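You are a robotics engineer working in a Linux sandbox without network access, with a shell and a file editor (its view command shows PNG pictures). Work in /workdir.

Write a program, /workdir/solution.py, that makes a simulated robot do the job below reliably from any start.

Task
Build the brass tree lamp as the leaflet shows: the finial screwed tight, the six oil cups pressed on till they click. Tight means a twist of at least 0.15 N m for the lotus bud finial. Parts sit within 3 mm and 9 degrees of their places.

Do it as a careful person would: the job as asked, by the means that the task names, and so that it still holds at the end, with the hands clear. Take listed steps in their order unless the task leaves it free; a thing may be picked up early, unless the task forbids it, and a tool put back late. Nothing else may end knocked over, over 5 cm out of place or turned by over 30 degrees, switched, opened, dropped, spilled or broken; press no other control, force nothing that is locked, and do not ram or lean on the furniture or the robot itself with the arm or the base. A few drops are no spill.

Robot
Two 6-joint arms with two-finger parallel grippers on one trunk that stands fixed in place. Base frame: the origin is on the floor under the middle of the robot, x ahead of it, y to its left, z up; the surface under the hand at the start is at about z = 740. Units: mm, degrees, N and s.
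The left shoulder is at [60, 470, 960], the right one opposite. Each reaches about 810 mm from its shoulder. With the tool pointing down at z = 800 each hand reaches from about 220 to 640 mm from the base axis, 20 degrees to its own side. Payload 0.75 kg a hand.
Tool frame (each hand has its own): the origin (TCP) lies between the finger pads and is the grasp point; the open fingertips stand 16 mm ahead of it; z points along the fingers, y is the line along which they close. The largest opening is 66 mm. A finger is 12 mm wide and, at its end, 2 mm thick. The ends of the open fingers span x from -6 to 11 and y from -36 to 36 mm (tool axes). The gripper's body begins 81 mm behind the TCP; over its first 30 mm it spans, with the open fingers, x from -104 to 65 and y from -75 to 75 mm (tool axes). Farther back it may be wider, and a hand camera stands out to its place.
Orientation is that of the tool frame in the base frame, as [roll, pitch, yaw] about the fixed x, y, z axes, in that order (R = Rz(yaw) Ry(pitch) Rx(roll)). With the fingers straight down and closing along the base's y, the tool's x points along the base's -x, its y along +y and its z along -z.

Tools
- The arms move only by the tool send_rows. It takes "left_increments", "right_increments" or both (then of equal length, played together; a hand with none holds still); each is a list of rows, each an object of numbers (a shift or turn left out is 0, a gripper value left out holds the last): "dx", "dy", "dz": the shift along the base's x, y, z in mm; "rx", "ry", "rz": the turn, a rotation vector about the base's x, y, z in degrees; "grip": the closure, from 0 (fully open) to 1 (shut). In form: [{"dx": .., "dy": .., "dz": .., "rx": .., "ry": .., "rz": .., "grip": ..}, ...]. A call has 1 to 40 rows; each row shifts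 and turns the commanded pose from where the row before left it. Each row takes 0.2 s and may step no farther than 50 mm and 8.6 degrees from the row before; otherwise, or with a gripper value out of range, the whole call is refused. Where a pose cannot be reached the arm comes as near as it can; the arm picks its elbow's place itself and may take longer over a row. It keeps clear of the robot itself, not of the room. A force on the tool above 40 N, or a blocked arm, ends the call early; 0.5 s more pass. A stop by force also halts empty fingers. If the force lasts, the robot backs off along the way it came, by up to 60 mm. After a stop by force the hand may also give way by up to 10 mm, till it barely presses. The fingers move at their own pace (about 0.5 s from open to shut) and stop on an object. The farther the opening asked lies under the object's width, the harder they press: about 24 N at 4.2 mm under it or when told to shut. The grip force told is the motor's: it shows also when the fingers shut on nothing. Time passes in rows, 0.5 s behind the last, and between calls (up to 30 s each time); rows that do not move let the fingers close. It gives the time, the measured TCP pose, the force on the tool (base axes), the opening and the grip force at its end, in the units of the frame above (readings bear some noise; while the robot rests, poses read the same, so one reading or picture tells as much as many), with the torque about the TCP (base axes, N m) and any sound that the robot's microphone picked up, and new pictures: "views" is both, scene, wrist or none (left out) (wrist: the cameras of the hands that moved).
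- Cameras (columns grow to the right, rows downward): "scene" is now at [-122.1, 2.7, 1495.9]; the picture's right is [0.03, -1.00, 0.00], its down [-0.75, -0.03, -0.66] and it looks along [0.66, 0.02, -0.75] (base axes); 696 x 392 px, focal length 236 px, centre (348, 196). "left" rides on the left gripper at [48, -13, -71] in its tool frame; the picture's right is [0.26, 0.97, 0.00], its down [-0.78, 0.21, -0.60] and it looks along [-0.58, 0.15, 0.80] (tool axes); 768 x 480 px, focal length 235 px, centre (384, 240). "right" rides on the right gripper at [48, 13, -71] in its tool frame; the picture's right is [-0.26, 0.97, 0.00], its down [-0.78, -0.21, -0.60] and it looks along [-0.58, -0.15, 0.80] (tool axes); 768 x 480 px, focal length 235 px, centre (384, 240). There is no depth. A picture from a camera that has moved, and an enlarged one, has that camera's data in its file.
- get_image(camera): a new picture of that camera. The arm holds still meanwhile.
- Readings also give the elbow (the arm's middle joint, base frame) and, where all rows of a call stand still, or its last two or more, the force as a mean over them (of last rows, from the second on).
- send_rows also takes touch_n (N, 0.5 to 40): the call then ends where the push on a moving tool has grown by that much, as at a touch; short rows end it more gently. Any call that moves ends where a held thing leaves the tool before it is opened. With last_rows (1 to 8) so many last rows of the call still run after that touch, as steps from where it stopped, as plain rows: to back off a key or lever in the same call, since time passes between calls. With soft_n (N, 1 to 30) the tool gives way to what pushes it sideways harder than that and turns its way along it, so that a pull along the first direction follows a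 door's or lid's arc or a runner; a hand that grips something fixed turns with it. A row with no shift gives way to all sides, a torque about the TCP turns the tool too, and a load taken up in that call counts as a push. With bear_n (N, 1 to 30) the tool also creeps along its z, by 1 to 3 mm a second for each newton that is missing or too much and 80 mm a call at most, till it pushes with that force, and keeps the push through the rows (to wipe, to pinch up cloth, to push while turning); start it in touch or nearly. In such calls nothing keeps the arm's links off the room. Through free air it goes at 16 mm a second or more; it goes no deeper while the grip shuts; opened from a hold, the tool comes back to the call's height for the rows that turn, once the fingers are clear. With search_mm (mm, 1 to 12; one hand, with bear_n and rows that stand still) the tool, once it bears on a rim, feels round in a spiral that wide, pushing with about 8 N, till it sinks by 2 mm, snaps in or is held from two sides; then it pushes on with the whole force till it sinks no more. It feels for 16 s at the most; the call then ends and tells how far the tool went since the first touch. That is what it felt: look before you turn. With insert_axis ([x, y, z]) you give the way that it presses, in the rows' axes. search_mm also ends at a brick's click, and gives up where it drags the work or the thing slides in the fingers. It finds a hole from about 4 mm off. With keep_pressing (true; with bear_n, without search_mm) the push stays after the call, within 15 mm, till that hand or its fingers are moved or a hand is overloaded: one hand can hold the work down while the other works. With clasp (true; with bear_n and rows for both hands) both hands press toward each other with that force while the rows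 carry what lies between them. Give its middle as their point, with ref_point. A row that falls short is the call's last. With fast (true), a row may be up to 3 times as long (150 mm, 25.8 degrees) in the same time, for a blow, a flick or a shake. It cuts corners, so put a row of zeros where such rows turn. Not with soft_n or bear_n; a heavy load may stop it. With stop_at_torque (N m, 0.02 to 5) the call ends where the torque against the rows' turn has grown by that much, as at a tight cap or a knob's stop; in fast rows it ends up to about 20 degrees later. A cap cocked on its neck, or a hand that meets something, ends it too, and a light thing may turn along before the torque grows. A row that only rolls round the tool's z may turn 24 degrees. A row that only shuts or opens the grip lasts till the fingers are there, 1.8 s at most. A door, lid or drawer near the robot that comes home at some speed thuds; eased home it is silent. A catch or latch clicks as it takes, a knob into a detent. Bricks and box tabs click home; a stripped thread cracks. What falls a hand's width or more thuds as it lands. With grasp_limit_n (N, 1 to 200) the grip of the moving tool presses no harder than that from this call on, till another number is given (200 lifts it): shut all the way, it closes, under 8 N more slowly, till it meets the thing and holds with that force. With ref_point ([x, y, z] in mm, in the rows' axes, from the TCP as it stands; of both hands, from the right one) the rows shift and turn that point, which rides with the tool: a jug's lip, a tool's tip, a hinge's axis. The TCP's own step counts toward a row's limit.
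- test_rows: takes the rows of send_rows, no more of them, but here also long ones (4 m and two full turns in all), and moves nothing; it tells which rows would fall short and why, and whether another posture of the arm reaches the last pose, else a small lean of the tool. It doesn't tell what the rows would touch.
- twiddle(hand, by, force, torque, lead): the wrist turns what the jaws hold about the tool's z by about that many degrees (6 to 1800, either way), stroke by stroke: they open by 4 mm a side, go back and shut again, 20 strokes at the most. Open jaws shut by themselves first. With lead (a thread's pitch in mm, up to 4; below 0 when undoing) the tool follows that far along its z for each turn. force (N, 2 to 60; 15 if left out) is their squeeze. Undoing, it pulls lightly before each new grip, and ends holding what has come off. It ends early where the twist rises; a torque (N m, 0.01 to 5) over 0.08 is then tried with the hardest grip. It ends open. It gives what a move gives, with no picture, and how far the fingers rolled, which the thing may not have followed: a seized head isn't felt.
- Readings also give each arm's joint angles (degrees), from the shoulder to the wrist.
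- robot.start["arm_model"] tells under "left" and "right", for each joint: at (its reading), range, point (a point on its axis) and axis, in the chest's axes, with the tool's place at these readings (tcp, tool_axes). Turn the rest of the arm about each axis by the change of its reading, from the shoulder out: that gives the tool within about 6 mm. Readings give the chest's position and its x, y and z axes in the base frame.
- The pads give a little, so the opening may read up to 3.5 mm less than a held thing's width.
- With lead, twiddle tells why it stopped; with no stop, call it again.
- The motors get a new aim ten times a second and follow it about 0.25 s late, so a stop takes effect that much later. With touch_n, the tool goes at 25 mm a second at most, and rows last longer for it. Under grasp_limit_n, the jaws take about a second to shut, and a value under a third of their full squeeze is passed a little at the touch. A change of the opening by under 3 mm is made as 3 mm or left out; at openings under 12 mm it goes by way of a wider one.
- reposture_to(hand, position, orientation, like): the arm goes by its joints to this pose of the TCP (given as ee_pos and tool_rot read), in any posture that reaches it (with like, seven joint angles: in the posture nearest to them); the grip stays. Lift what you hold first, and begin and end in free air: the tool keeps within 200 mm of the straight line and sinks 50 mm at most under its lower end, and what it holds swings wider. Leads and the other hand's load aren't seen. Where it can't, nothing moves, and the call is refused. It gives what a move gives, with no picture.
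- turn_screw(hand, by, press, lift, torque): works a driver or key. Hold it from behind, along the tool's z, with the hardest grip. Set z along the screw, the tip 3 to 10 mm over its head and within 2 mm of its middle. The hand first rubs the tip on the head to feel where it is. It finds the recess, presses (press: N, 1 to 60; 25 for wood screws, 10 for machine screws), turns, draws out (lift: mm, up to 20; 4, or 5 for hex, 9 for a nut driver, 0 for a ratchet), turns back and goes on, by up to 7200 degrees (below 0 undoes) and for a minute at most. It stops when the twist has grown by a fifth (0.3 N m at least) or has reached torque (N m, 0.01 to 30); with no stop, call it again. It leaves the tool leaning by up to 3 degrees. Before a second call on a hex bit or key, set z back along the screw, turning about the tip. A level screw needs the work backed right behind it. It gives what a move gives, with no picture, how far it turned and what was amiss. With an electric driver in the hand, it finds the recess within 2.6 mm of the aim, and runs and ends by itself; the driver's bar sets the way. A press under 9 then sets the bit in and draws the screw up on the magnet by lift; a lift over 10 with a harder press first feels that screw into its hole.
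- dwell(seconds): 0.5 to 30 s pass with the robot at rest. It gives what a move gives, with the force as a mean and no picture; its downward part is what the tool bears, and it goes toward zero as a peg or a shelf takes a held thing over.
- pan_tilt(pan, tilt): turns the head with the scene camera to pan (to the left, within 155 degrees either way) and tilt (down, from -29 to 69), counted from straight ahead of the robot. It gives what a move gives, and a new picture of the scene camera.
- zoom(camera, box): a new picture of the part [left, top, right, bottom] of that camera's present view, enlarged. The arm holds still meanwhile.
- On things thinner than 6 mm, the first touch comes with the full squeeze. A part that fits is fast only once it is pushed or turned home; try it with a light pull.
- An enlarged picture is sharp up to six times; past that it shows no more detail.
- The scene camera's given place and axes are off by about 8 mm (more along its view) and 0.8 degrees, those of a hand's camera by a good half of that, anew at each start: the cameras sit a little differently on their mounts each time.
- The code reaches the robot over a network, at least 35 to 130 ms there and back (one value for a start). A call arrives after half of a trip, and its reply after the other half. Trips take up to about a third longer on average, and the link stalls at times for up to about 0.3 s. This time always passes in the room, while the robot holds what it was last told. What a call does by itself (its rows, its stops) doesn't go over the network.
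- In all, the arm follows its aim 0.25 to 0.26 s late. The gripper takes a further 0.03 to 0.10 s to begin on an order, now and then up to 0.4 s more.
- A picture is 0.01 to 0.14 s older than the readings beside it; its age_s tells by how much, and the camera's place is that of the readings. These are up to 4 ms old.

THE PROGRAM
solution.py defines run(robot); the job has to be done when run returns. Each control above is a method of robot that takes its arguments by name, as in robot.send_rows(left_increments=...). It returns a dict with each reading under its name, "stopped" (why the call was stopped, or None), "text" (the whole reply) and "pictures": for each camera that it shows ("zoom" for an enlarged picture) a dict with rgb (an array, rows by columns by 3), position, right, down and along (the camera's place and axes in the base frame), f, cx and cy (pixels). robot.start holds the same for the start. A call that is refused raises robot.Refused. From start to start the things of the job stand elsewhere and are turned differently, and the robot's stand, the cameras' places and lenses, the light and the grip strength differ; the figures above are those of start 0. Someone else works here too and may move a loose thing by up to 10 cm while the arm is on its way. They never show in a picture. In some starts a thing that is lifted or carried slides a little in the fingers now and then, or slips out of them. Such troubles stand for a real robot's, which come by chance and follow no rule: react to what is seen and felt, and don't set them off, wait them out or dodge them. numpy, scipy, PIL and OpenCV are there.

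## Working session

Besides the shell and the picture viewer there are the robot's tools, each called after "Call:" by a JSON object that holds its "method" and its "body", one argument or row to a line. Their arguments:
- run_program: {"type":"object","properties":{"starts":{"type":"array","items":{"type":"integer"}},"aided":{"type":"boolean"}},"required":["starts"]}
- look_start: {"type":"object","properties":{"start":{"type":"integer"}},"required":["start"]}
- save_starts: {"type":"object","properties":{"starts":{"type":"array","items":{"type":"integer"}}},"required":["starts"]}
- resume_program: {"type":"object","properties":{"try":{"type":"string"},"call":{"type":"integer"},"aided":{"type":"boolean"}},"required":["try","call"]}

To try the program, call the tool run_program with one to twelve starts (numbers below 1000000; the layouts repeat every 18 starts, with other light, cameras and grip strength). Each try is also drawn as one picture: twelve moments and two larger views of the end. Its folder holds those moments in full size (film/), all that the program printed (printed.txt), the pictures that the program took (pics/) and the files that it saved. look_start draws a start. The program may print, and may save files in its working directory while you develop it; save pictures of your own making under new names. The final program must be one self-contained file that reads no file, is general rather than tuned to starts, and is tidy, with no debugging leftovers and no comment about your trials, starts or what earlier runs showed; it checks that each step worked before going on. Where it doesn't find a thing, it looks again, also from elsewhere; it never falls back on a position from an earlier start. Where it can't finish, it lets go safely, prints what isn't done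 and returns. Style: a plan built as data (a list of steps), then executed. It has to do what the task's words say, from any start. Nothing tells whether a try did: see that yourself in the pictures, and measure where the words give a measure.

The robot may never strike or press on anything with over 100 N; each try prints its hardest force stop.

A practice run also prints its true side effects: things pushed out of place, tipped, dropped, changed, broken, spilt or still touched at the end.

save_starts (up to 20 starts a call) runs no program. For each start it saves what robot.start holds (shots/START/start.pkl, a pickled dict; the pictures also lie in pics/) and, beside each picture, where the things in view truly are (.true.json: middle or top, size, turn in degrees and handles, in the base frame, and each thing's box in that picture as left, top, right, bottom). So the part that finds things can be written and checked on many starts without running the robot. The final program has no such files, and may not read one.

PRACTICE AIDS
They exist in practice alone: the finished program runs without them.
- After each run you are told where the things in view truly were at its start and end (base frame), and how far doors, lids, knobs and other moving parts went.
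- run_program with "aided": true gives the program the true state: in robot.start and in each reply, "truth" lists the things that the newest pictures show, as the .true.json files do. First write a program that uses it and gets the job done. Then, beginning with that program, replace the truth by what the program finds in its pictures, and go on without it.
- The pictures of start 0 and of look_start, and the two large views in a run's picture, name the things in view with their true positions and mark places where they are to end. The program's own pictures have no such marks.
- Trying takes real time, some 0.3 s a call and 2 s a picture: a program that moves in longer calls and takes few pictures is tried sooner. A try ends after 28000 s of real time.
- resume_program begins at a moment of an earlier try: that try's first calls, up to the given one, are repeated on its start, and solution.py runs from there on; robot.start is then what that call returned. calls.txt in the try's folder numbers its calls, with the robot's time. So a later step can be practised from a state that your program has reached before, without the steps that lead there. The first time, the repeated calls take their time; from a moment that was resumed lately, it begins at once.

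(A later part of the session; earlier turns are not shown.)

```bash
cd /workdir; cat tr; cat lg; awk '/^STEP 9/,0' runs/037_start46/log.txt | cut -c1-220 | head -70; cat src/d_rig.py
```

```text
#!/bin/bash
# tr RUN FROMSTEP TOSTEP width
./lg $1 ${4:-170} | awk -v a="^STEP $2 " -v b="^STEP $3 " '$0~a{p=1} $0~b{p=0} p' | grep -v "File\|\^\^\|Traceb\|run_path\|^ [a-z_.]*(\|^ raise\|^ [a-z, _]* = \|^ if \|^ return\|^ note $\|\.\.\.<"
#!/bin/bash
sed 's/np.float64//g; s/np.int64//g; s/array//g; s/  */ /g' /workdir/runs/$1*/log.txt | cut -c1-${2:-260}
STEP 9 put the short arm on the rod at (0, 0, 160) call 348 cpu 81
  choose short arm [562. 237. 761.] {}
  relay short arm [562. 237. 761.] left 7.5 [370. 145. 762.] 0 60
     slide [ 0.4  2.6 -1.3] [0.3 0.2 0.2] {'rest': 2} 
   closely short arm ['left', 'right', 'scene'] [561.5 236.2 763. ] [-0.1 -0.9  1.8] 0.2 0.71 [454.] 2949
     slide [-0.   2.  -3.6] [0.3 0.4 0.2] {'rest': 2} 
   closely short arm ['left', 'right', 'scene'] [561.4 236.2 762.7] [-0.1 -0.  -0.2] 0.2 0.67 [423.] 2807
     slide [-1.3  1.6 -3.3] [ 0.3  0.6 -0.1] {'rest': 2} 
     slide [-1.  -0.2 -2.5] [ 0.   0.2 -0.1] {'rest': 2} 
     slide [-0.  -0.3  0.2] [-0.  -0.1 -0.1] {'rest': 2} 
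     slide [ 0.8 -0.3 -1.2] [ 0.  -0.   0.3] {'rest': 2} 
     slide [ 0.1 -0.1 -0.6] [-0.1 -0.1 -0.3] {'rest': 2} 
   gripped 23.3 [ 0.2  -0.15  0.4 ]
     slide [-0.3  0.3 -3. ] [-0.   0.1  0.2] {'rest': 0} 
     slide [-0.3  0.2 -2.6] [-0.1 -0.  -0.1] {} 
     slide [-3.2  0.6 -1.9] [ 0.1 -0.1 -0.3] {} 
     slide [-1.9  2.2 -1.9] [ 0.3  0.2 -0.3] {'rest': 2} 
     slide [-1.2  0.9 -1.3] [ 0.   0.2 -0.1] {'rest': 2} 
     slide [ 0.5 -1.   2.5] [-0.2 -0.1 -0. ] {'touching': True, 'rest': 2} 
     slide [ 0.5 -0.8  2. ] [-0.1 -0.1  0.4] {} 
  choose short arm [371. 144. 762.] {'r40': (np.float64(2.6), np.float64(1.7), 14)}
     slide [ 1.  -0.5 -2. ] [ 0.1 -0.2  0.3] {'rest': 2} 
   closely short arm ['right'] [367.7 143.  762.6] [-2.8 -1.   1.1] 1.9 0.58 [126.] 863
     slide [-0.  -1.   0.4] [0.1 0.2 0.1] {'rest': 2} 
   closely short arm ['right'] [368.7 144.  761.4] [ 1.   1.1 -1.1] 1.5 0.61 [141.] 1515
     slide [1.2 1.1 1.3] [ 0.4 -0.2 -0.4] {'rest': 2} 
     slide [-0.1 -0.9 -1.6] [-0.2 -0.2  0.1] {'rest': 2} 
     slide [ 0.2 -0.2 -0.2] [-0.2 -0.2  0.1] {'rest': 2} 
   gripped 23.3 [ 0.42  0.49 -0.21]
     slide [-1.1 -0.8 -6.8] [-0.4  0.7 -0. ] {'rest': 0} 
Trouble (put the short arm on the rod at (0, 0, 160)): stopped in row 6 (right hand): the held thing left the tool; the commanded pose is now the measured one
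Traceback (most recent call last):
  File "solution.py", line 1787, in take
    rig.slide(hand, shifted(backed(tool, STANDOFF), Z * 10))
    ~~~~~~~~~^^^^^^^^^^^^^^^^^^^^^^^^^^^^^^^^^^^^^^^^^^^^^^^
  File "solution.py", line 618, in slide
    self.move({hand: self.line(hand, goal, step)}, **options)
    ~~~~~~~~~^^^^^^^^^^^^^^^^^^^^^^^^^^^^^^^^^^^^^^^^^^^^^^^^
  File "solution.py", line 614, in move
    raise Trouble(reply["stopped"])
<run_path>.Trouble: stopped in row 6 (right hand): the held thing left the tool; the commanded pose is now the measured one
   lamp [476.04 -43.08 750.05] 62.0 3 0 [220.] [331.] [ 0.2  0.2 -0.1  0.  -0.  -0.   0.8  0.2  0.  -0.5  0.   0.4]
rod [('left', np.float64(62.0), np.float64(11.6), np.float64(0.9)), ('right', np.float64(62.0), np.float64(3.2), np.float64(0.4)), ('scene', np.float64(62.0), np.float64(7.8), np.float64(-0.2))]
   lamp [475.93 -43.07 750.01] 62.0 3 3 [226.] [328.] [-0.1  0.  -0.   0.  -0.  -0.   0.9  0.3  0.2 -0.5  0.2  0.3]
   arms [62.9, 152.4] [144. 220.] [182. 291.] [-0.1  0.5 -0.2  0.   0.   0.2 -0.1 -0.1 -0.6  0.   0.1 -0.   0.8 -0.5  0.4 -0.4  0.2  0.2]
   placed short arm 0.18 [447.] [-0.3  0.  -0.6 -0.2  0.1 -1.8]
   bare 3.63 score -0.18
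2285 ('short arm', array([248., -38., 753.]), 0, np.float64(0.08), array([177.]))
898 ('short arm', array([ 247., -240.,  753.]), 0, np.float64(0.08), array([173.]))
563 ('short arm', array([327., 160., 752.]), 25, np.float64(0.33), array([157.]))
  choose short arm [327. 160. 752.] {}
  relay short arm [327. 160. 752.] left 12.3 [385.  70. 762.] 0 20
     slide [-4.3  3.8 -8.7] [0.8 1.1 0.5] {'rest': 2} 
     slide [-2.1  1.6 -3.7] [0.4 0.5 0.2] {'rest': 2} 
     slide [-0.5  0.5 -1.2] [ 0.3  0.4 -0. ] {'rest': 2} 
   closely short arm ['left', 'right', 'scene'] [323.5 161.1 756.1] [-3.1  1.   3.9] 31.2 0.27 [502.] 774
Trouble (put the short arm on the rod at (0, 0, 160)): the short arm is not where it was
Traceback (most recent call last):
  File "solution.py", line 1781, in take
    tool = close_in(shop, thing, option, GRIPS[thing.kind].opening)
  File "solution.py", line 1771, in close_in
    look_closely(shop, thing)
    ~~~~~~~~~~~~^^^^^^^^^^^^^
  File "solution.py", line 1739, in look_closely
    raise Trouble(f"the {thing.kind} is not where it was")
<run_path>.Trouble: the short arm is not where it was
   lamp [475.94 -43.04 749.98] 62.0 3 0 [218.] [334.] [ 0.   0.  -0.   0.  -0.  -0.   0.8  0.4  0.2 -0.6  0.1  0.3]
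rod [('left', np.float64(62.0), np.float64(12.2), np.float64(1.0)), ('right', np.float64(62.0), np.float64(3.7), np.float64(0.5)), ('scene', np.float64(62.0), np.float64(7.3), np.float64(-0.2))]
   lamp [475.85 -43.02 750.07] 62.0 3 3 [228.] [333.] [-0.1  0.   0.1  0.  -0.  -0.   1.   0.5  0.3 -0.6  0.2  0.2]
   arms [62.8, 152.3] [144. 219.] [183. 290.] [-0.   0.4 -0.3 -0.   0.  -0.1 -0.1 -0.1 -0.6  0.   0.1 -0.1  0.8 -0.3  0.5 -0.6  0.2  0.2]


# ---------------------------------------------------------------- moving and looking

ROW_KEYS = ("dx", "dy", "dz", "rx", "ry", "rz")
SAG = np.array([0.0, 0.15, 0.3, 0.7, 0.6, 0.0])  # degrees for each N m of weight on a joint
FRICTION = np.array([0.13, 0.25, 0.05, 0.06, 0.18, 0.15])  # degrees that a joint trails its command
FRICTION_BY_LOAD = np.array([0.0, 0.103, 0.095, 0.15, 0.2, 0.0])
LIFT_SPEED = ((8.5, 10.0), (7.0, 1.2))  # at these loads (N m) the shoulder lifts by so many degrees a row
OPEN, LINK_RADIUS = 66.0, 42.0
PAD = np.array([3.0, 0.0, 7.0])  # the middle between the finger pads, in the tool's frame


def along_path(path, marks):
    """Joint angles at fractional indices of a path."""
    return np.column_stack([np.interp(marks, np.arange(len(path)), joint) for joint in np.transpose(path)])


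class Arm:
    """One arm's readings, and the commands that make up for its sag and friction."""

    def __init__(self, hand, start):
        self.hand, self.chain = hand, Chain(hand, start)
        self.read(start)
        self.command = self.q - self.sag_and_friction(self.q)[0]

    def read(self, reply):
        axes = Rotation.from_euler("xyz", reply[self.hand + "_tool_rot"], degrees=True).as_matrix()
        told = np.delete(reply[self.hand + "_joint angles"], 2) * self.chain.signs
        self.q = self.chain.refined(told, pose(reply[self.hand + "_ee_pos"], axes))
        self.width = reply[self.hand + "_gripper_width"]

    def torques(self, q, push=0.0):
        """The load on each joint (N m), while the tool pushes down by so many newtons."""
        elbow, wrist, tool = self.chain.links(q)
        shoulder, across = self.chain.shoulder, heading(q[0] + 90)
        masses = ((1, 0.8, shoulder + 0.7 * (elbow - shoulder)), (2, 0.73, elbow + 0.62 * (wrist - elbow)),
                  (4, 0.97, apply(tool, [-15, 0, -117])), (5, -push / 9.81, apply(tool, PAD)))
        along = unit(wrist - elbow)
        joints = ((Z, shoulder), (across, shoulder), (across, elbow), (along, wrist),
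                  (turn(along * q[3]) @ across, wrist), (tool[:3, 2], wrist))
        return np.array([sum(np.cross(place - point, -Z * mass * 0.00981) @ axis
                             for last, mass, place in masses if last >= joint)
                         for joint, (axis, point) in enumerate(joints)])

    def sag_and_friction(self, q, push=0.0):
        """How far the joints give under their load, and how far they trail their commands."""
        load = self.torques(q, push)
        return SAG * load, FRICTION + FRICTION_BY_LOAD * np.abs(load)

    def commands(self, path, push):
        """Commands that bring the readings along a path of joint angles."""
        sag, band = self.sag_and_friction(self.q)
        here, play = self.q, np.clip(self.command - self.q + sag, -band, band)
        for q in path:
            sag, band = self.sag_and_friction(q, push)
            here, play = q, np.clip(play + (q - here) * 12, -band, band)
            yield q - sag + play

    def rows(self, commands):
        aims = [self.chain.forward(q) for q in [self.command] + commands]
        return [dict(zip(ROW_KEYS, np.concatenate([b[:3, 3] - a[:3, 3], turn_between(a, b)]).tolist()))
                for a, b in zip(aims, aims[1:])]

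    def learn(self, before):
        """Of the miss that friction can't explain after a move in free air, a part is there to stay."""
        sag, band = self.sag_and_friction(self.q)
        lead = self.command - self.q + sag
        share = np.interp(np.abs(self.q - before).max(), [2, 15], [0.55, 0.9])
        self.command = self.command - share * (lead - np.clip(lead, -band, band))


class Rig:
    """The robot, with poses and pictures put right by the calibration."""

    def __init__(self, robot):
        self.robot, self.heard = robot, ""
        self.arms = {hand: Arm(hand, robot.start) for hand in HANDS}
        self.calibration = Calibration({hand: arm.chain for hand, arm in self.arms.items()})
        self.gains = {camera: white_balance([picture["rgb"]])
                      for camera, picture in robot.start["pictures"].items()}
        self.lenses = {camera: self.view(camera, picture)
                       for camera, picture in robot.start["pictures"].items()}
        self.mounts = {hand: inverse(arm.chain.forward(arm.q)) @ self.lenses[hand].given
                       for hand, arm in self.arms.items()}

    def call(self, control, **arguments):
        try:
            reply = getattr(self.robot, control)(**arguments)
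        except self.robot.Refused as refusal:
            raise Trouble(f"the robot refuses: {refusal}") from refusal
        self.heard += str(reply.get("heard", ""))
        if "left_ee_pos" in reply:
            for arm in self.arms.values():
                arm.read(reply)
        return reply

    def joints(self, hand):
        return self.arms[hand].q + self.calibration.joints[hand]

    def tool(self, hand):
        return self.arms[hand].chain.forward(self.joints(hand))

    def mount(self, hand):
        """The hand camera's pose in the tool's frame."""
        return self.mounts[hand] @ nudge(self.calibration.mounts[hand])

    def view(self, camera, picture):
        q = self.arms[camera].q if camera in HANDS else None
        view = self.calibration.correct(View(camera, picture, self.gains[camera], q))
        view.robot = [body for hand in HANDS for body in self.bodies(hand)]
        return view

    def bodies(self, hand, q=None):
        """The gripper and the links of an arm, as they stand or at given joint angles."""
        arm = self.arms[hand]
        elbow, wrist, tool = arm.chain.links(self.joints(hand) if q is None else q)
        links = Shape([tube(arm.chain.shoulder, elbow, LINK_RADIUS), tube(elbow, wrist, LINK_RADIUS)], spacing=20.0)
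        return [Thing("gripper", tool, gripper(hand, round(arm.width))), Thing("links", np.eye(4), links)]

    def look(self, camera):
        return self.view(camera, self.call("get_image", camera=camera)["pictures"][camera])

    def turn_head(self, pan, tilt):
        self.lenses["scene"] = self.view("scene", self.call("pan_tilt", pan=pan, tilt=tilt)["pictures"]["scene"])

    def lens(self, camera):
        """A view from where the camera is now, to aim with; its picture is an old one."""
        lens = self.lenses[camera]
        lens.robot = [body for hand in HANDS for body in self.bodies(hand)]
        if camera in HANDS:
            lens.frame = self.tool(camera) @ self.mount(camera)
            return lens
        return self.calibration.correct(lens)

    def zoom(self, camera, points, margin):
        """An enlarged picture of these points and a margin round them; None where they are out of sight."""
        lens = self.lens(camera)
        depth, pixels = lens.depth(points).min(), lens.project(points)
        low, high = pixels.min(axis=0), pixels.max(axis=0)
        if depth < 20 or not lens.inside((low + high) / 2, 5):
            return None
        share = np.clip(((high - low + 2 * margin * lens.focal / depth) / lens.size).max(), 1 / 6, 0.99)
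        corner = np.clip((low + high - share * lens.size) / 2, 0, (1 - share) * lens.size)
        box = np.concatenate([corner, corner + share * lens.size]).tolist()
        return self.view(camera, self.call("zoom", camera=camera, box=box)["pictures"]["zoom"])

    def play(self, paths, rest=1, touching=False, push=0.0, **options):
        """Takes the arms along paths of true joint angles, a row for each; returns the last reply."""
        count, commands = max(map(len, paths.values())) + rest, {}
        before = {hand: self.arms[hand].q for hand in paths}
        for hand, path in paths.items():
            path = np.array(list(path) + [path[-1]] * (count - len(path))) - self.calibration.joints[hand]
            commands[hand] = np.array([self.arms[hand].command] + list(self.arms[hand].commands(path, push)))
        longest = np.max([[max(length([row[key] for key in ROW_KEYS[:3]]) / 45,
                               length([row[key] for key in ROW_KEYS[3:]]) / 7.8)
                           for row in self.arms[hand].rows(list(commands[hand][1:]))] for hand in paths], axis=0)
        marks = np.concatenate([row + np.arange(1, int(size) + 2) / (int(size) + 1) for row, size in enumerate(longest)])
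        for first in range(0, len(marks), 40):
            batch = {hand: list(along_path(commands[hand], marks[first:first + 40])) for hand in paths}
            reply = self.call("send_rows", **options,
                              **{hand + "_increments": self.arms[hand].rows(batch[hand]) for hand in paths})
            for hand in paths:
                self.arms[hand].command = self.arms[hand].q if reply["stopped"] else batch[hand][-1]
            if reply["stopped"]:
                return reply
        for hand in paths if rest and not touching and not push else ():
            self.arms[hand].learn(before[hand])
        return reply

    def sweep(self, hand, corners, pace=1.0):
        """Rows along straight lines in joint space, starting and ending gently."""
        corners = np.array([self.joints(hand)] + list(corners))
        fine = np.concatenate([np.linspace(a, b, 20, endpoint=False) for a, b in zip(corners, corners[1:])]
                              + [corners[-1:]])
        arm = self.arms[hand]
        tools = [arm.chain.forward(q) for q in fine]
        lifts = -np.diff(fine[:, 1]) / np.interp([arm.torques(q)[1] for q in fine[1:]], *LIFT_SPEED)
        rows = np.cumsum([1e-9] + [max(length(b[:3, 3] - a[:3, 3]) / 30, length(turn_between(a, b)) / 6.0, lift, 1e-9)
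                                   for a, b, lift in zip(tools, tools[1:], lifts)]) / pace
        steps = np.ones(int(rows[-1]) + 2)
        steps[[0, -1]] = 0.5
        marks = np.cumsum(steps) / steps.sum() * rows[-1]
        return along_path(fine, np.interp(marks, rows, np.arange(len(fine))))

    def line(self, hand, goal, step=12.0):
        """Rows along the straight line to a tool pose."""
        start, q, path = self.tool(hand), self.joints(hand), []
        count = max(length(goal[:3, 3] - start[:3, 3]) / step, length(turn_between(start, goal)) / 5)
        for tool in between(start, goal, int(count) + 1):
            q = self.arms[hand].chain.nearest(tool, q)
            if q is None:
                raise Trouble("a pose is out of reach")
            path.append(q)
        return path

    def move(self, paths, **options):
        reply = self.play(paths, **options)
        if reply["stopped"]:
            raise Trouble(reply["stopped"])

    def slide(self, hand, goal, step=12.0, **options):
        """Goes straight to a tool pose; returns by how much the tool is off it."""
        self.move({hand: self.line(hand, goal, step)}, **options)
        if DEBUG: print('     slide',(self.tool(hand)-goal)[:3,3].round(1),turn_between(goal,self.tool(hand)).round(1),options,self.heard[-20:])
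        return self.tool(hand)[:3, 3] - goal[:3, 3]

    def settle(self, hand, goal, within=1.0, tries=5):
        """Goes straight to a tool pose, and corrects until the readings are there."""
        for _ in range(tries):
            miss = self.slide(hand, goal, 8.0, rest=2)
            if length(miss * [1, 1, 0.5]) < within and length(turn_between(self.tool(hand), goal)) < 0.4 + within:
                break

    def grip(self, hand, width, **options):
        """Opens or shuts the fingers to a width; returns the opening that they come to."""
        rows = [{"grip": float(np.clip(1 - width / OPEN, 0, 1))}, {"dx": 0.0}]
        if self.call("send_rows", **{hand + "_increments": rows}, **options)["stopped"]:
            self.arms[hand].command = self.arms[hand].q
        return self.arms[hand].width
```

```bash
cd /workdir; ls runs/037_start46 runs/037_start46/film | head -40; ls runs/037_start46/*.png runs/037_start46/*.jpg 2>/dev/null | tail -20; cat dev/show.py; cat dev/base.py; cat dev/devtools.py; cat dev/exp7.py
```

```text
runs/037_start46:
calls.txt
film
film.png
log.pkl
log.txt
own
pics
printed.txt
shop0.pkl
shop1.pkl
shop2.pkl
shop3.pkl
shop4.pkl
shop5.pkl
shop6.pkl
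shop7.pkl
shop8.pkl
shop9.pkl
solution.py
v_112_left.pkl
v_112_right.pkl
v_112_scene.pkl
v_116_left.pkl
v_116_right.pkl
v_116_scene.pkl
v_131_left.pkl
v_131_right.pkl
v_131_scene.pkl
v_142_left.pkl
v_144_left.pkl
v_169_left.pkl
v_169_right.pkl
v_172_left.pkl
v_172_right.pkl
v_183_left.pkl
v_183_right.pkl
v_183_scene.pkl
v_187_left.pkl
v_187_right.pkl
runs/037_start46/film.png
from base import *
V=loadsnaps(sys.argv[1],int(sys.argv[2]),int(sys.argv[3]));w=int(sys.argv[4]) if len(sys.argv)>4 else 440
print([(v.n,v.camera) for v in V])
save('m.png',grid([draw(v,v.things,(w,w*5//8)) for v in V],1320//w))
import sys,glob,pickle,json,time
sys.path.insert(0,'/workdir/dev')
for _f in sorted(glob.glob('/workdir/src/*.py')): exec(compile(open(_f).read(),_f,'exec'))
from proxy import load
np.set_printoptions(precision=2,suppress=True,linewidth=200)
import os
if os.path.exists("/workdir/m.png") and "keep" not in sys.argv: os.remove("/workdir/m.png")
def save(fn,im): cv2.imwrite('/workdir/'+fn,np.ascontiguousarray(np.clip(im[...,::-1] if im.ndim==3 else im,0,255).astype('u1')))
def rd(r,h): return pose(r[h+'_ee_pos'],Rotation.from_euler('xyz',r[h+'_tool_rot'],degrees=True).as_matrix())
def truth(start):
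    T={}
    for c in ['scene','left','right']:
        for t in json.load(open(f'/workdir/shots/{start%18}/pics/000_{c}.true.json'))['things']: T[(t['name'],tuple(t['centre']))]=t
    return list(T.values())
def views_of(L):
    ch={h:Chain(h,L[0]['r']) for h in HANDS};V=[];last=None;gains={c:white_balance([p['rgb']]) for c,p in L[0]['r']['pictures'].items()}
    for e in L:
        if 'r' not in e: continue
        if 'left_ee_pos' in e['r']: last=e['r']
        for c,p in e['r']['pictures'].items():
            cam=e['kw']['camera'] if c=='zoom' else c
            q=None if cam=='scene' else ch[cam].nearest(rd(last,cam),np.delete(last[cam+'_joint angles'],2)*ch[cam].signs)
            v=View(cam,p,gains[cam],q);v.zoom=c=='zoom';v.n=e['n'];v.file=p['file'];v.reading=last;V.append(v)
    return ch,V
def grid(ims,cols):
    h=max(i.shape[0] for i in ims);w=max(i.shape[1] for i in ims);o=np.zeros((h*((len(ims)+cols-1)//cols),w*cols,3),'u1')
    for k,i in enumerate(ims):
        i=np.dstack([i]*3) if i.ndim==2 else i
        o[k//cols*h:k//cols*h+i.shape[0],k%cols*w:k%cols*w+i.shape[1]]=np.clip(i,0,255)
    return o
def snaps(run,pat='*'):
    out={}
    for f in sorted(glob.glob(f'/workdir/runs/{run}/v_{pat}.pkl')):
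        v=View.__new__(View);v.__dict__=pickle.load(open(f,'rb'));v.rgb=v.rgb.astype('f4');out[f.split('/v_')[1][:-4]]=v
    return out
from scipy.optimize import least_squares
KIND={'tree lamp foot':'foot','brass drip plate':'drip plate','brass spacer bead':'bead','long cross arm':'long arm','middle cross arm':'middle arm','short cross arm':'short arm','brass top bowl':'top bowl','lotus bud finial':'finial','brass oil cup':'cup'}
def draw(v,things,size=None,crop=None,colour=(255,0,255)):
    im=np.clip((v.rgb/255)**.8*255,0,255).astype('u1');k=2;im=cv2.resize(im,None,fx=k,fy=k)
    for t in things:
        m=fill(np.zeros(im.shape[:2],'u1'),(p*k for _,p in hulls(t,v)));cv2.drawContours(im,cv2.findContours(m,cv2.RETR_LIST,cv2.CHAIN_APPROX_NONE)[0],-1,colour if t.kind not in('gripper','links') else (0,255,255),1)
    if crop is not None:
        c=v.project(crop[0])*k;r=crop[1]*v.focal/v.depth(crop[0])*k;M=np.array([[1,0,-c[0]+r],[0,1,-c[1]+r]])*size/(2*r)
        return cv2.warpAffine(im,M,(size,size),flags=cv2.INTER_AREA)
    return im if size is None else cv2.resize(im,size,interpolation=cv2.INTER_AREA)
class Replay:
    """a Rig fed from a log"""
    def __init__(s,run):
        s.L=load(run);s.start=s.L[0]['r'];s.rig=Rig(s);f=f'/workdir/runs/{run}/cal.pkl'
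        s.rig.calibration.joints,s.rig.calibration.mounts=pickle.load(open(f if os.path.exists(f) else f'/workdir/runs/007_{run[4:]}/cal.pkl','rb'));s.V=[]
        for e in s.L[1:]:
            if 'r' not in e: continue
            if 'left_ee_pos' in e['r']: [a.read(e['r']) for a in s.rig.arms.values()]
            for c,p in e['r']['pictures'].items():
                v=s.rig.view(e['kw']['camera'] if c=='zoom' else c,p);v.n=e['n'];v.zoom=c=='zoom';v.tools={h:s.rig.tool(h) for h in HANDS};s.V.append(v)
def loadsnaps(run,n0,n1=None):
    d=glob.glob(f'/workdir/runs/{run}*')[0];out=[];st=load(run,rgb=False)[0]['r'];ch={h:Chain(h,st) for h in HANDS}
    for f in sorted(glob.glob(d+'/v_*.pkl'),key=lambda f:int(f.split('/v_')[1].split('_')[0])):
        n=int(f.split('/v_')[1].split('_')[0])
        if n0<=n<=(n1 or n0):
            v=View.__new__(View);v.__dict__=pickle.load(open(f,'rb'));v.n=n;v.robot=[]
            for h in HANDS:
                e,w,t=ch[h].links(v.qs[h]);v.robot+=[Thing('gripper',t,gripper(h,round(v.widths[h]))),Thing('links',np.eye(4),Shape([tube(ch[h].shoulder,e,42),tube(e,w,42)]))]
            v.things=[Thing(k,f) for k,f in v.things];out.append(v)
    return out
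def undump(run,i):
    class U(pickle.Unpickler):
        def persistent_load(s,p): return globals()[p[2:]] if p[0]=='c' else SHAPES[p[2:]]
    return U(open(glob.glob(f'/workdir/runs/{run}*/shop{i}.pkl')[0],'rb')).load()
import sys,os,pickle,time,json,traceback
sys.path.insert(0,'/workdir/dev')
from proxy import Proxy
np.set_printoptions(precision=2,suppress=True,linewidth=200)
START=int(os.getcwd().split('start')[-1].split('_')[0])
_log=open('log.txt','w');_print=print
def print(*a,**k): _print(*a,**k,file=_log,flush=True)
def cached_rig(robot):
    rig=Rig(Proxy(robot));rig.calibration.joints,rig.calibration.mounts=pickle.load(open(f'/workdir/runs/007_start{START}/cal.pkl','rb'));return rig
def snap(rig,name,view,**kw):
    if view is not None: pickle.dump(dict({k:x for k,x in view.__dict__.items() if k not in('robot','brass')},qs={h:rig.joints(h) for h in HANDS},tools={h:rig.tool(h) for h in HANDS},widths={h:rig.arms[h].width for h in HANDS},**kw),open(f'v_{name}.pkl','wb'))
    else: print('no view',name)
    return view
def go(rig,pace=1,**goals):
    r=rig.play({h:rig.sweep(h,[rig.arms[h].chain.solutions(t)[0] for t in (T if isinstance(T,list) else [T])],pace) for h,T in goals.items()})
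    if r['stopped']: print('STOPPED',r['stopped'])
    return r
def P(x,y,z,az,lean,roll=0): return pose([x,y,z],tool_axes(az,lean)@turn(Z*roll))
def true_things():
    T={}
    for c in ['scene','left','right']:
        for t in json.load(open(f'/workdir/shots/{START%18}/pics/000_{c}.true.json'))['things']: T[(t['name'],tuple(t['centre']))]=t
    return list(T.values())
def tell(rig,*names):
    r=rig.call('get_image',camera='scene');T=r.get('truth') or []
    if isinstance(T,dict): T=T.get('things') or T.get('scene') or T
    out=[t for t in T if any(n in t['name'] for n in names)]
    print('  truth',[(t['name'][-9:],t['centre'],t['yaw'],t['tilt']) for t in out if 'foot' in t['name'] or t['centre'][2]>770]);return out
def brief(r): return {k:v for k,v in r.items() if k not in('pictures','text','truth') and not any(s in k for s in('joint','elbow','chest','head','ee_pos','tool_rot','time_s')) and v is not None}
def qs(rig,h,T): return rig.arms[h].chain.solutions(T)[0].round()
def where(rig,name,near):
    T=[t for t in rig.call('get_image',camera='scene')['truth'] if name in t['name']];return min(T,key=lambda t:length(np.subtract(t['centre'],near)))
DEBUG=1
def dump(shop,name='shop'):
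    r=shop.rig.robot;shop.rig.robot=None
    class Pk(pickle.Pickler):
        def persistent_id(s,o):
            if isinstance(o,type) and o.__module__==Shape.__module__: return 'c:'+o.__name__
            if isinstance(o,Shape):
                for k,v in SHAPES.items():
                    if v is o: return 's:'+k
    with open(name+'.pkl','wb') as f: Pk(f).dump(shop)
    shop.rig.robot=r
def undump(fn):
    class U(pickle.Unpickler):
        def persistent_load(s,p): return globals()[p[2:]] if p[0]=='c' else SHAPES[p[2:]]
    return U(open(fn,'rb')).load()
def resume(robot):
    rs=open('/workdir/dev/resume.txt').read().split()
    shop=undump(f'/workdir/runs/{rs[0]}/shop{rs[1]}.pkl');shop.rig.robot=Proxy(robot);shop.rig.robot._n=shop.n
    for a in shop.rig.arms.values(): a.command=a.q-a.sag_and_friction(a.q)[0]
    return shop
def save_shop(shop,name): shop.n=shop.rig.robot._n;dump(shop,f'shop{name}');print('SAVED',name,'call',shop.n,'cpu',round(time.process_time()))
def fin(rig,name='finial',extra=''):
    r=rig.call('get_image',camera='scene');T=r.get('truth') or []
    print('  truth',[{k:v for k,v in t.items() if k not in('size','box','name','foot_top_z')} for t in T if (name in t['name'] and t['centre'][2]>800) or 'foot' in t['name']],extra)
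def cupt(rig,near,extra):
    T=rig.call('get_image',camera='scene').get('truth') or []
    c=[t for t in T if 'cup' in t['name'] and length(np.subtract(t['centre'],near))<50];f=[t for t in T if 'foot' in t['name']]
    print('  T',[(t['centre'],t['tilt']) for t in c+f],extra)
TRUTH=0
if not TRUTH: tell=fin=cupt=lambda *a,**k: print('   note',k.get('extra') or (a[2] if len(a)>2 and not isinstance(a[2],str) else ''))
def run(robot):
    rs=open('/workdir/dev/resume.txt').read().split()
    if rs:
        shop=undump(f'/workdir/runs/{rs[0]}/shop{rs[1]}.pkl');shop.rig.robot=Proxy(robot);first=int(rs[-1]);shop.rig.robot._n=shop.n;shop.mishap=False
    else:
        shop=Workshop(Proxy(robot));first=0
    for i,step in list(enumerate(PLAN))[first:]:
        shop.n=shop.rig.robot._n;dump(shop,f'shop{i}');print('STEP',i,step,'call',shop.rig.robot._n,'cpu',round(time.process_time()))
        if i==1: print('  stock',shop.missing(),[(t.kind,t.middle.round(),round(t.tilt)) for t in shop.loose])
        try: ok=carry_out(shop,step)
        except Exception: traceback.print_exc(file=_log);_print('CRASH',i);return
        if not ok: print('GAVE UP');_print('GAVE UP',i,step);recover(shop);return
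    shop.n=shop.rig.robot._n;dump(shop,f'shop{i+1}');print('END call',shop.rig.robot._n,'cpu',round(time.process_time()));_print('END')
```

```bash
cd /workdir; cat src/f_fitting.py src/g_survey.py
```

```text
# ---------------------------------------------------------------- fitting shapes to pictures

def brassiness(rgb):
    """From 0 for felt, wood and grey to 1 for brass."""
    red, green, blue = np.moveaxis(rgb, -1, 0)
    yellow = (0.74 * green - 0.076 * red - blue) / (0.16 * green + 5)
    glint = np.minimum((green - 185) / 25, (np.minimum(red, green) - blue - 22) / 15)
    glare = (green - 222) / 14
    return np.clip(np.maximum.reduce([yellow, glint, glare]), 0, 1).astype(np.float32)


def hulls(thing, view, nearer_than=np.inf, higher_than=0):
    """The outline of each piece in a view, as points in space and as pixels."""
    corners = thing.corners()
    pixels, depths, first = view.project(corners), view.depth(corners), 0
    for piece in thing.shape.pieces:
        span = np.s_[first:first + len(piece)]
        first += len(piece)
        if 3 < depths[span].min() < nearer_than and corners[span, 2].max() > higher_than:
            order = cv2.convexHull(pixels[span].astype(np.float32), returnPoints=False)[:, 0]
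            yield corners[span][order], pixels[span][order]


def fill(mask, polygons):
    for polygon in polygons:
        cv2.fillConvexPoly(mask, np.clip((polygon - 0.5) * 8, -1e6, 1e6).round().astype(np.int32), 1, shift=3)
    return mask


def cover(view, things, *limits):
    mask = np.zeros(view.rgb.shape[:2], np.uint8)
    return fill(mask, (pixels for thing in things for _, pixels in hulls(thing, view, *limits)))


HIDDEN, BACKED, CLEAR = range(3)


def sight(view, thing, others):
    """For each pixel, whether a thing would be hidden there, backed by other brass, or in the clear."""
    depth, underside = view.depth(thing.middle), min(thing.corners()[:, 2].min() + 3, view.eye[2])
    before = cover(view, others, depth + 0.4 * thing.shape.radius, underside) | cover(view, view.robot, depth + 5)
    return cv2.erode(np.where(before, np.uint8(HIDDEN), CLEAR - cover(view, others)),
                     np.ones((2 * int(1.5 * view.focal / depth) + 3,) * 2, np.uint8))


def outline(thing, view, sights, least):
    """Points along the visible silhouette, their outward directions in the picture, and how they are seen."""
    scale = view.focal / view.depth(thing.middle)
    spacing = max(2.0, scale * (0.7 + thing.shape.radius / 50))
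    pieces, points, normals = list(hulls(thing, view)), [np.zeros((0, 3))], [np.zeros((0, 2))]
    for corners, pixels in pieces:
        sides = np.roll(pixels, -1, axis=0) - pixels
        marks = np.concatenate([[0], np.cumsum(np.linalg.norm(sides, axis=1))])
        places = np.interp(np.arange(spacing / 2, marks[-1], spacing), marks, np.arange(len(marks)))
        side, share = places.astype(int), places[:, None] % 1
        points.append(corners[side] * (1 - share) + np.roll(corners, -1, axis=0)[side] * share)
        normals.append(unit(sides[side, ::-1] * [1, -1]))
    points, normals = np.concatenate(points), np.concatenate(normals)
    outside = view.project(points) + normals * max(1.5, 0.6 * scale)
    columns, rows = np.clip(outside, 0, view.size - 1).astype(int).T
    body = fill(np.zeros_like(sights), (pixels for _, pixels in pieces))
    keep = view.inside(outside, 3 * scale + 1) & (body[rows, columns] == 0) & (sights[rows, columns] >= least)
    return points[keep], normals[keep], sights[rows, columns][keep]


def edge_offsets(view, points, normals, backed, reach):
    """How far outward (mm) the edge lies at each point of an outline, and whether there is one at all.

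    The edge is where the brass ends, or before other brass where the shade changes."""
    scale = view.focal / view.depth(points)[:, None]
    step = max(0.7 / scale.mean(), reach / 12)
    offsets = np.arange(-int(reach / step) - 4, int(reach / step) + 5) * step
    pixels = view.project(points)[:, None] + normals[:, None] * (offsets * scale)[..., None]
    level = np.where(backed[:, None], view.sample(view.shade, pixels) / 25, view.sample(view.brass, pixels) / 255)
    drop = (level[:, :-4] + level[:, 1:-3] - level[:, 3:-1] - level[:, 4:]) / 2
    drop[backed] = np.sqrt(0.3 * np.abs(drop[backed]))
    best = 1 + (drop * np.exp(-0.5 * (offsets[2:-2] / reach) ** 2))[:, 1:-1].argmax(axis=1)
    before, at, after = (drop[np.arange(len(best)), best + shift] for shift in (-1, 0, 1))
    between_samples = np.clip((after - before) / np.maximum(2 * (2 * at - before - after), 1e-3), -0.5, 0.5)
    return offsets[2:-2][best] + between_samples * step, at > 0.3


def edge_slopes(view, points, normals, middle):
    """How each outline point moves outward with a shift (mm) or a turn (degrees) about the middle."""
    flat = (view.project(points) - view.centre) / view.focal
    outward = np.column_stack([normals, -(flat * normals).sum(axis=1)]) @ view.frame[:3, :3].T
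    return np.column_stack([outward, np.radians(np.cross(points - middle, outward))])


def doubt(shifts, turns, axes=np.eye(3)):
    """The covariance of a pose that may be off by so much along and about three axes."""
    return block_diag(*[axes @ np.diag(np.square(three, dtype=float)) @ axes.T for three in (shifts, turns)])


def view_doubt(view, point):
    """How far (mm) a calibrated view may show a point off its place."""
    return 0.2 + 0.002 * length(point - view.eye)


class Fit:
    """The poses of things, refined together on the edges of their silhouettes in several views.

    Each view may shift as a whole, so how the things stand to each other comes out best."""

    def __init__(self, guesses, views, others, reaches=(5, 3, 2, 1.2), marks=None, least=CLEAR):
        """guesses: (thing, how far its pose may be off, see doubt); least: how well an edge has to be seen;
        marks: for some views, a point on the first thing's axis and where it is seen."""
        starts, self.views, self.least = [thing for thing, _ in guesses], views, least
        self.things = [Thing(thing.kind, thing.frame, thing.shape) for thing in starts]
        self.sights = {(part, index): sight(view, thing, others + starts[:part] + starts[part + 1:])
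                       for part, thing in enumerate(starts) for index, view in enumerate(views)
                       if view.shows(thing.middle, thing.shape.radius)}
        self.posed = 6 * len(starts)
        self.covariance = block_diag(*[spread for _, spread in guesses],
                                     *[view_doubt(view, starts[-1].middle) ** 2 * np.eye(2) for view in views])
        prior, self.values = np.linalg.inv(self.covariance), np.zeros(len(self.covariance))
        self.found, self.sought = np.zeros((2, len(starts)))
        marked = [self.marked(index, *marks[view]) for index, view in enumerate(views) if view in (marks or {})]
        for reach in reaches:
            self.sought[:] = 0
            blocks = marked + [block for key in self.sights for block in self.edges(*key, reach)]
            if not blocks:
                return
            slope, offset, grain, owner = map(np.concatenate, zip(*blocks))
            for tolerance in (reach, reach / 2, reach / 3, reach / 3):
                miss = (offset - slope @ self.values) / np.maximum(tolerance, grain)
                trust = 0.3 / grain ** 2 / (1 + miss ** 2 * (owner >= 0)) ** 2
                self.covariance = np.linalg.inv((slope.T * trust) @ slope + prior)
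                self.values = self.covariance @ (slope.T * trust) @ offset
            for thing, start, six in zip(self.things, starts, self.values[:self.posed].reshape(-1, 6)):
                thing.frame = shifted(turned(start.frame, six[3:], start.middle), six[:3])
            agreement = np.exp(-0.5 * ((offset - slope @ self.values) / (1.3 * grain)) ** 2)
            self.found = np.array([agreement[owner == part].sum() for part in range(len(starts))])

    def slopes(self, part, index, points, normals):
        slope = np.zeros((len(points), len(self.values)))
        slope[:, 6 * part:6 * part + 6] = edge_slopes(self.views[index], points, normals, self.things[part].middle)
        slope[:, self.posed + 2 * index:self.posed + 2 * index + 2] = normals
        return slope

    def marked(self, index, point, seen):
        view = self.views[index]
        along = unit(view.project(point + Z) - view.project(point))
        normal = np.array([along[1], -along[0]])
        offset = (view.project(seen) - view.project(point)) @ normal * view.depth(point) / view.focal
        return self.slopes(0, index, point[None], normal[None]), [offset], [0.06], [-1]

    def edges(self, part, index, reach):
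        thing, view = self.things[part], self.views[index]
        shift = self.values[self.posed + 2 * index:self.posed + 2 * index + 2]
        points, normals, sights = outline(thing, view, self.sights[part, index], self.least)
        if len(points) >= 5:
            self.sought[part] += len(points)
            offset, seen = edge_offsets(view, points + view.frame[:3, :2] @ shift, normals, sights == BACKED,
                                        reach + 1.5 * thing.shape.rough)
            slope = self.slopes(part, index, points[seen], normals[seen])
            grain = 0.3 + thing.shape.rough + 0.4 * view.depth(thing.middle) / view.focal + 0.2 * (sights == BACKED)
            yield slope, offset[seen] + slope @ self.values, grain[seen], np.full(len(slope), part)

    @property
    def thing(self):
        return self.things[-1]

    @property
    def support(self):
        """The share of the last thing's outline that the pictures bear out."""
        return self.found[-1] / (self.sought[-1] + 15)


def brass_areas(thing, view, sights):
    """Areas (square mm) in a view: of a thing's visible silhouette, of brass in it, of brass just round it."""
    scale = view.focal / view.depth(thing.middle)
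    pixels = view.project(thing.corners())
    low = np.clip(pixels.min(axis=0) - 6 * scale, 0, view.size - 1).astype(int)
    high = np.clip(pixels.max(axis=0) + 6 * scale, low + 1, view.size).astype(int)
    window = np.s_[low[1]:high[1], low[0]:high[0]]
    body, brass, clear = cover(view, [thing])[window], view.brass[window] / 255, sights[window] == CLEAR
    away = cv2.distanceTransform(1 - body, cv2.DIST_L2, 3) / scale
    return np.array([(body * clear).sum(), (body * clear * brass).sum(),
                     (((away > 1) & (away < 5)) * clear * brass).sum()]) / scale ** 2


def best_turn(frame, points, views, others):
    """By how much some points, given in a frame, have to turn about its z to stand out as brass."""
    turns = np.arange(-90.0, 90.0, 2.0)
    places, scores = np.array([apply(spun(frame, by), points) for by in turns]), 0
    for view in views:
        contrast = view.brass - smooth(view.brass, 10 * view.focal / view.depth(frame[:3, 3]))
        scores += view.sample(contrast * (1 - cover(view, others + view.robot)), view.project(places)).mean(axis=1)
    return turns[np.argmax(scores)]


# ---------------------------------------------------------------- the steel rod

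ACROSS_STEP = 0.1
ACROSS = np.arange(-160, 161) * ACROSS_STEP
SHIFTS = np.arange(-35, 36) * ACROSS_STEP  # how far off its believed place the rod is sought


def rod_edges(view, axis, others):
    """How strong the edges that run along the rod are, at each distance across it; None where it is hidden."""
    across = unit(np.cross(Z, axis[0] - view.eye))
    pixels = view.project(axis[:, None] + across * ACROSS[:, None])
    hidden = cover(view, others + view.robot, view.depth(axis).max())
    middle = pixels[:, 80:-80]
    good = view.inside(middle, 2).all(axis=1) & ~view.sample(hidden, middle).any(axis=1) & (view.depth(axis) > 30)
    if good.sum() < 16:
        return None
    colours = np.log(view.sample(view.rgb, pixels[good]).astype(np.float32) + 20)
    blur = max(0.12, 0.5 * view.depth(axis[good]).mean() / view.focal) / ACROSS_STEP
    steps = np.gradient(cv2.GaussianBlur(colours, (0, 0), blur, sigmaY=4), axis=1)
    strength = np.sqrt(np.abs(steps).sum(axis=-1)).mean(axis=0)
    return strength / np.median(strength) - 1, across, axis[good].mean(axis=0)


def rod_score(strength, eye, across, point, yaws):
    """How well edges fit the square rod's corners, for each yaw and each shift across."""
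    angles = np.radians(yaws[:, None] + [45, 135, 225, 315])
    corners = 2 ** 0.5 * ROD_HALF * np.dstack([np.cos(angles), np.sin(angles)])
    sight = (point - eye)[:2]
    depths = 1 + corners @ sight / (sight @ sight)
    places = corners @ across[:2] / depths
    left, right = places.min(axis=1), places.max(axis=1)
    front = places[np.arange(len(yaws)), depths.argmin(axis=1)]
    first, last, middle = (np.interp(place[:, None] + SHIFTS, ACROSS, strength)
                           for place in (left, right, front))
    apart = np.clip(np.minimum(front - left, right - front), 0, 1)[:, None]
    return 2 * np.sqrt(np.maximum(first, 0) * np.maximum(last, 0)) + 0.4 * apart * middle


def bareness(frame, low, high, views):
    """How plainly the rod's edges show between two heights: about 1 under a part, and 3 or more where bare."""
    axis = apply(frame, Z * np.linspace(low, high, 24)[:, None])
    edges = {view: rod_edges(view, axis, []) for view in views if high < ROD_SHOULDER}
    scores = [rod_score(found[0], view.eye, *found[1:], np.array([bearing(frame[:3, 0])]))[0, np.abs(SHIFTS) <= 2].max()
              for view, found in edges.items() if found]
    return np.mean(scores) if scores else 1.0


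def sight_rod(frame, bare_from, views, others, yaws):
    """The rod's yaw, and for each view that shows it a point of its axis and where that is seen."""
    axis = apply(frame, Z * np.arange(bare_from + 3, ROD_SHOULDER - 3, 0.8)[:, None])
    edges = {view: rod_edges(view, axis, others) for view in views if len(axis)}
    edges = {view: found for view, found in edges.items() if found}
    scores = {view: rod_score(strength, view.eye, across, point, yaws)
              for view, (strength, across, point) in edges.items()}
    if not scores:
        return None, {}
    best = sum(score.max(axis=1) for score in scores.values()).argmax()
    if DEBUG: print('rod',[(v.camera,yaws[s.max(1).argmax()].round(1),s[best].max().round(1),SHIFTS[s[best].argmax()].round(1)) for v,s in scores.items()])
    return yaws[best], {view: (point, point + across * SHIFTS[scores[view][best].argmax()])
                        for view, (_, across, point) in edges.items() if scores[view][best].max() > 2.5}


# ---------------------------------------------------------------- finding the parts on the table

SURVEY_STEP, SURVEY_HEIGHT, UNSEEN = 2.0, 758.0, -0.15


class Mat:
    def __init__(self, scene_views):
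        box = mat_box(top_view(scene_views, table_points(2.0, MAT), 8))
        corners = TABLE_AREA[0] + 2.0 * cv2.boxPoints(box)[:, ::-1].astype(float)
        self.centre, sides = corners.mean(axis=0), corners[[1, 3]] - corners[0]
        self.axes, self.half = unit(sides), np.linalg.norm(sides, axis=1) / 2 + 3
        outline = self.centre + (self.half * [[1, 1], [1, -1], [-1, -1], [-1, 1]]) @ self.axes
        self.piece = np.array([[x, y, z] for x, y in outline for z in (TABLE - 50, MAT)])

    def inset(self, points):
        """How far inside the mat's edge points lie."""
        return (self.half - np.abs((points[..., :2] - self.centre) @ self.axes.T)).min(axis=-1)

    def floor(self, points):
        return np.where(self.inset(points) > 0, MAT, TABLE)

    def lay(self, shape, spot, axes):
        """The pose of a shape that lies with its middle over a spot."""
        lowest = ((shape.corners - shape.middle) @ axes[2]).min()
        return pose(np.array([*spot[:2], self.floor(np.asarray(spot)) - lowest]) - axes @ shape.middle, axes)

    def gap(self, thing):
        """How far a thing's lowest point is above what it lies on."""
        corners = thing.corners()
        return (corners[:, 2] - self.floor(corners)).min()

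    def straddled_by(self, thing):
        insets = self.inset(thing.corners())
        return insets.min() < 4 and insets.max() > -4


def find_leaflet(scene_views, mat):
    """A wedge round the leaflet, which stands behind the mat and leans away from the robot."""
    points = table_points(2.0, TABLE)
    colours = top_view(scene_views, points, 8)
    red, blue = tints(colours)
    white = (np.abs(red) < 0.14) & (blue > -0.3) & (colours[..., 1] > 0.9 * np.median(colours[mat.inset(points) > 0, 1]))
    white &= (points[..., 0] > mat.centre[0]) & (mat.inset(points) < 0) & (np.abs(points[..., 1] - mat.centre[1]) < 330)
    white = cv2.morphologyEx(np.uint8(white), cv2.MORPH_OPEN, np.ones((4, 4)))
    columns = np.flatnonzero(white.sum(axis=0) > 8)
    if len(columns) < 40:
        return []
    x, y, _ = points[white.argmax(axis=0)[columns], columns].T
    slope = np.median((x[30:] - x[:-30]) / (y[30:] - y[:-30]))
    front = np.median(x - slope * y)
    ends = y[np.abs(x - slope * y - front) < 6][[0, -1]] + [-15, 15]
    return [np.array([[front + slope * end + back, end, height]
                      for end in ends for back, height in ((-5, TABLE), (45, 985), (250, TABLE))])]


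def ways_to_lie(kind):
    """For each way that a part can lie, the axes at each yaw that looks different."""
    for pitch, roll in SHAPES[kind].rests:
        if kind in PEG_REACH:
            yaws = np.arange(0, 180, 400 / SHAPES[kind].radius)
        elif 0 < pitch < 170:
            yaws = np.arange(0, 180 if kind == "bead" else 360, 24)
        else:
            yaws = np.arange(0, 72, 12) if kind == "top bowl" else [0]
        yield [turn(Z * yaw) @ turn(Y * pitch) @ turn(X * roll) for yaw in yaws]


def flattened(things, view, origin):
    """The outlines of things as cells (column, row) of a top view."""
    return [((view.hit(pixels, SURVEY_HEIGHT)[:, :2] - origin) / SURVEY_STEP + 0.5)[:, ::-1]
            for thing in things for _, pixels in hulls(thing, view) if view.rays(pixels)[:, 2].max() < -0.1]


def shadow(things, view, margin):
    """The cells of a top view that things cover."""
    cells = np.zeros(((TABLE_AREA[1] - TABLE_AREA[0]) / SURVEY_STEP).astype(int), np.uint8)
    return grown(fill(cells, flattened(things, view, TABLE_AREA[0])), margin)


def brass_from_above(spotters, ignored):
    """A top view from 1 for brass to -1 for none, and about 0 where there is no telling."""
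    colours = top_view(spotters, table_points(SURVEY_STEP, SURVEY_HEIGHT), 3 * SURVEY_STEP)
    brass = cv2.morphologyEx(brassiness(colours), cv2.MORPH_CLOSE, np.ones((3, 3)))
    unseen = (colours.sum(axis=-1) == 0) | shadow(spotters[0].robot + list(ignored), spotters[0], 1)
    return np.where(unseen, UNSEEN, 2 * brass - 1).astype(np.float32)


def best_match(thing, view, evidence, origin):
    """Slides a thing over a top view: its best score, and where its middle is then."""
    flats = flattened([thing], view, origin)
    low, high = np.floor(np.concatenate(flats).min(axis=0)), np.ceil(np.concatenate(flats).max(axis=0))
    stamp = fill(np.zeros((high - low + 1)[::-1].astype(int), np.uint8), [flat - low for flat in flats])
    if np.any(np.array(stamp.shape) > evidence.shape):
        return -np.inf, thing.middle
    _, score, _, cell = cv2.minMaxLoc(cv2.matchTemplate(evidence, stamp.astype(np.float32), cv2.TM_CCORR))
    return score, thing.middle + [*((cell - low)[::-1] * SURVEY_STEP), 0]


def rest_fit(thing, views, others, mat):
    """Fits a part that lies on the table, where at the mat's edge it may lean; returns it with its merit."""
    on_edge = mat.straddled_by(thing)
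    tilt = 15 if on_edge else 4 if thing.tilt > 20 else 0.3
    fit = Fit([(thing, doubt([5, 5, 6 if on_edge else 1.2], [tilt, tilt, 20]))], views, others,
              (8, 6, 4, 3, 2, 1.2) if on_edge else (6, 4, 2, 1.2))
    seen, brass, beside = sum((brass_areas(fit.thing, views[index], sights)
                               for (_, index), sights in fit.sights.items()), np.zeros(3))
    fit.merit = fit.support ** 0.5 * max(2.5 * brass - 1.5 * seen - beside, 0)
    if abs(mat.gap(fit.thing)) > (6 if on_edge else 4):
        fit.merit *= 0.6
    if (fit.thing.tilt > 35) != (thing.kind == "finial"):
        fit.merit *= 0.92 if fit.thing.tilt < 150 else 0.8
    return fit


def sharpest(views, point, count):
    """The views that show a place on the table best."""
    clear = [view for view in views if view.depth(point) > 25 and view.inside(view.project(point), 10)
             and angle(view.eye - point, Z) < 70 and not view.hides(point)]
    return sorted(clear, key=lambda view: length(point - view.eye) / view.focal)[:count]


def identify(spot, view, evidence, origin, views, others, kinds, mat):
    """The fit of the kind of part, and way to lie, that explains a patch of brass best."""
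    guesses = []
    for kind in kinds:
        shape = SHAPES[kind]
        for turns in ways_to_lie(kind):
            matches = sorted(((*best_match(Thing(kind, mat.lay(shape, spot, axes)), view, evidence, origin), axes)
                              for axes in turns), key=lambda match: -match[0])
            guesses += [(score, Thing(kind, mat.lay(shape, middle, axes))) for score, middle, axes in matches[:2]]
    least = max(0.6 * max(score for score, _ in guesses), 40)
    fits = [rest_fit(thing, views, others, mat) for score, thing in guesses if score > least]
    if DEBUG>1: print('   ',[(f.thing.kind,round(f.thing.tilt),round(f.support,2),round(f.merit)) for f in sorted(fits,key=lambda f:-f.merit)[:5]])
    return max(fits, key=lambda fit: fit.merit, default=None)


def survey(spotters, helpers, known, wanted, mat, blind=()):
    """Finds wanted parts (a Counter of kinds) as brass that the known things don't explain.

    The spotters are pictures from one place; the helpers, from other places, serve to tell parts apart."""
    view, evidence = spotters[0], brass_from_above(spotters, blind)
    found, tried, known = [], np.zeros(evidence.shape, bool), list(known)
    while kinds := list(wanted - Counter(thing.kind for thing in found)):
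        evidence[shadow(known, view, 1)] = UNSEEN
        solid = cv2.morphologyEx(np.uint8((evidence > 0) & ~tried), cv2.MORPH_OPEN, np.ones((3, 3)))
        count, labels, stats, centres = cv2.connectedComponentsWithStats(solid)
        if count < 2 or stats[1:, cv2.CC_STAT_AREA].max() < 60:
            break
        label = 1 + stats[1:, cv2.CC_STAT_AREA].argmax()
        left, top, wide, high, _ = stats[label]
        row, column = max(top - 70, 0), max(left - 70, 0)
        window = np.s_[row:top + high + 70, column:left + wide + 70]
        spot = np.append(TABLE_AREA[0] + centres[label, ::-1] * SURVEY_STEP, SURVEY_HEIGHT)
        views = sorted(spotters, key=lambda view: np.abs(view.project(spot) / view.size - 0.5).max())[:1]
        fit = identify(spot, view, np.where(grown(labels[window] == label, 3), evidence[window],
                                            np.minimum(evidence[window], 0.4)),
                       TABLE_AREA[0] + np.array([row, column]) * SURVEY_STEP,
                       views + sharpest(helpers, spot, 3), known, kinds, mat)
        if DEBUG: print(stats[label,4],fit and (fit.thing.kind,fit.thing.middle.round(),round(fit.thing.tilt),round(fit.support,2),fit.sought))
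        if fit and fit.support > 0.3 and fit.merit > 0 and shadow([fit.thing], view, 1)[labels == label].sum() > 30:
            found.append(fit.thing)
            known += [fit.thing] + [Thing("rod", fit.thing.frame, ROD)] * (fit.thing.kind == "foot")
        else:
            tried |= labels == label
    return found
```

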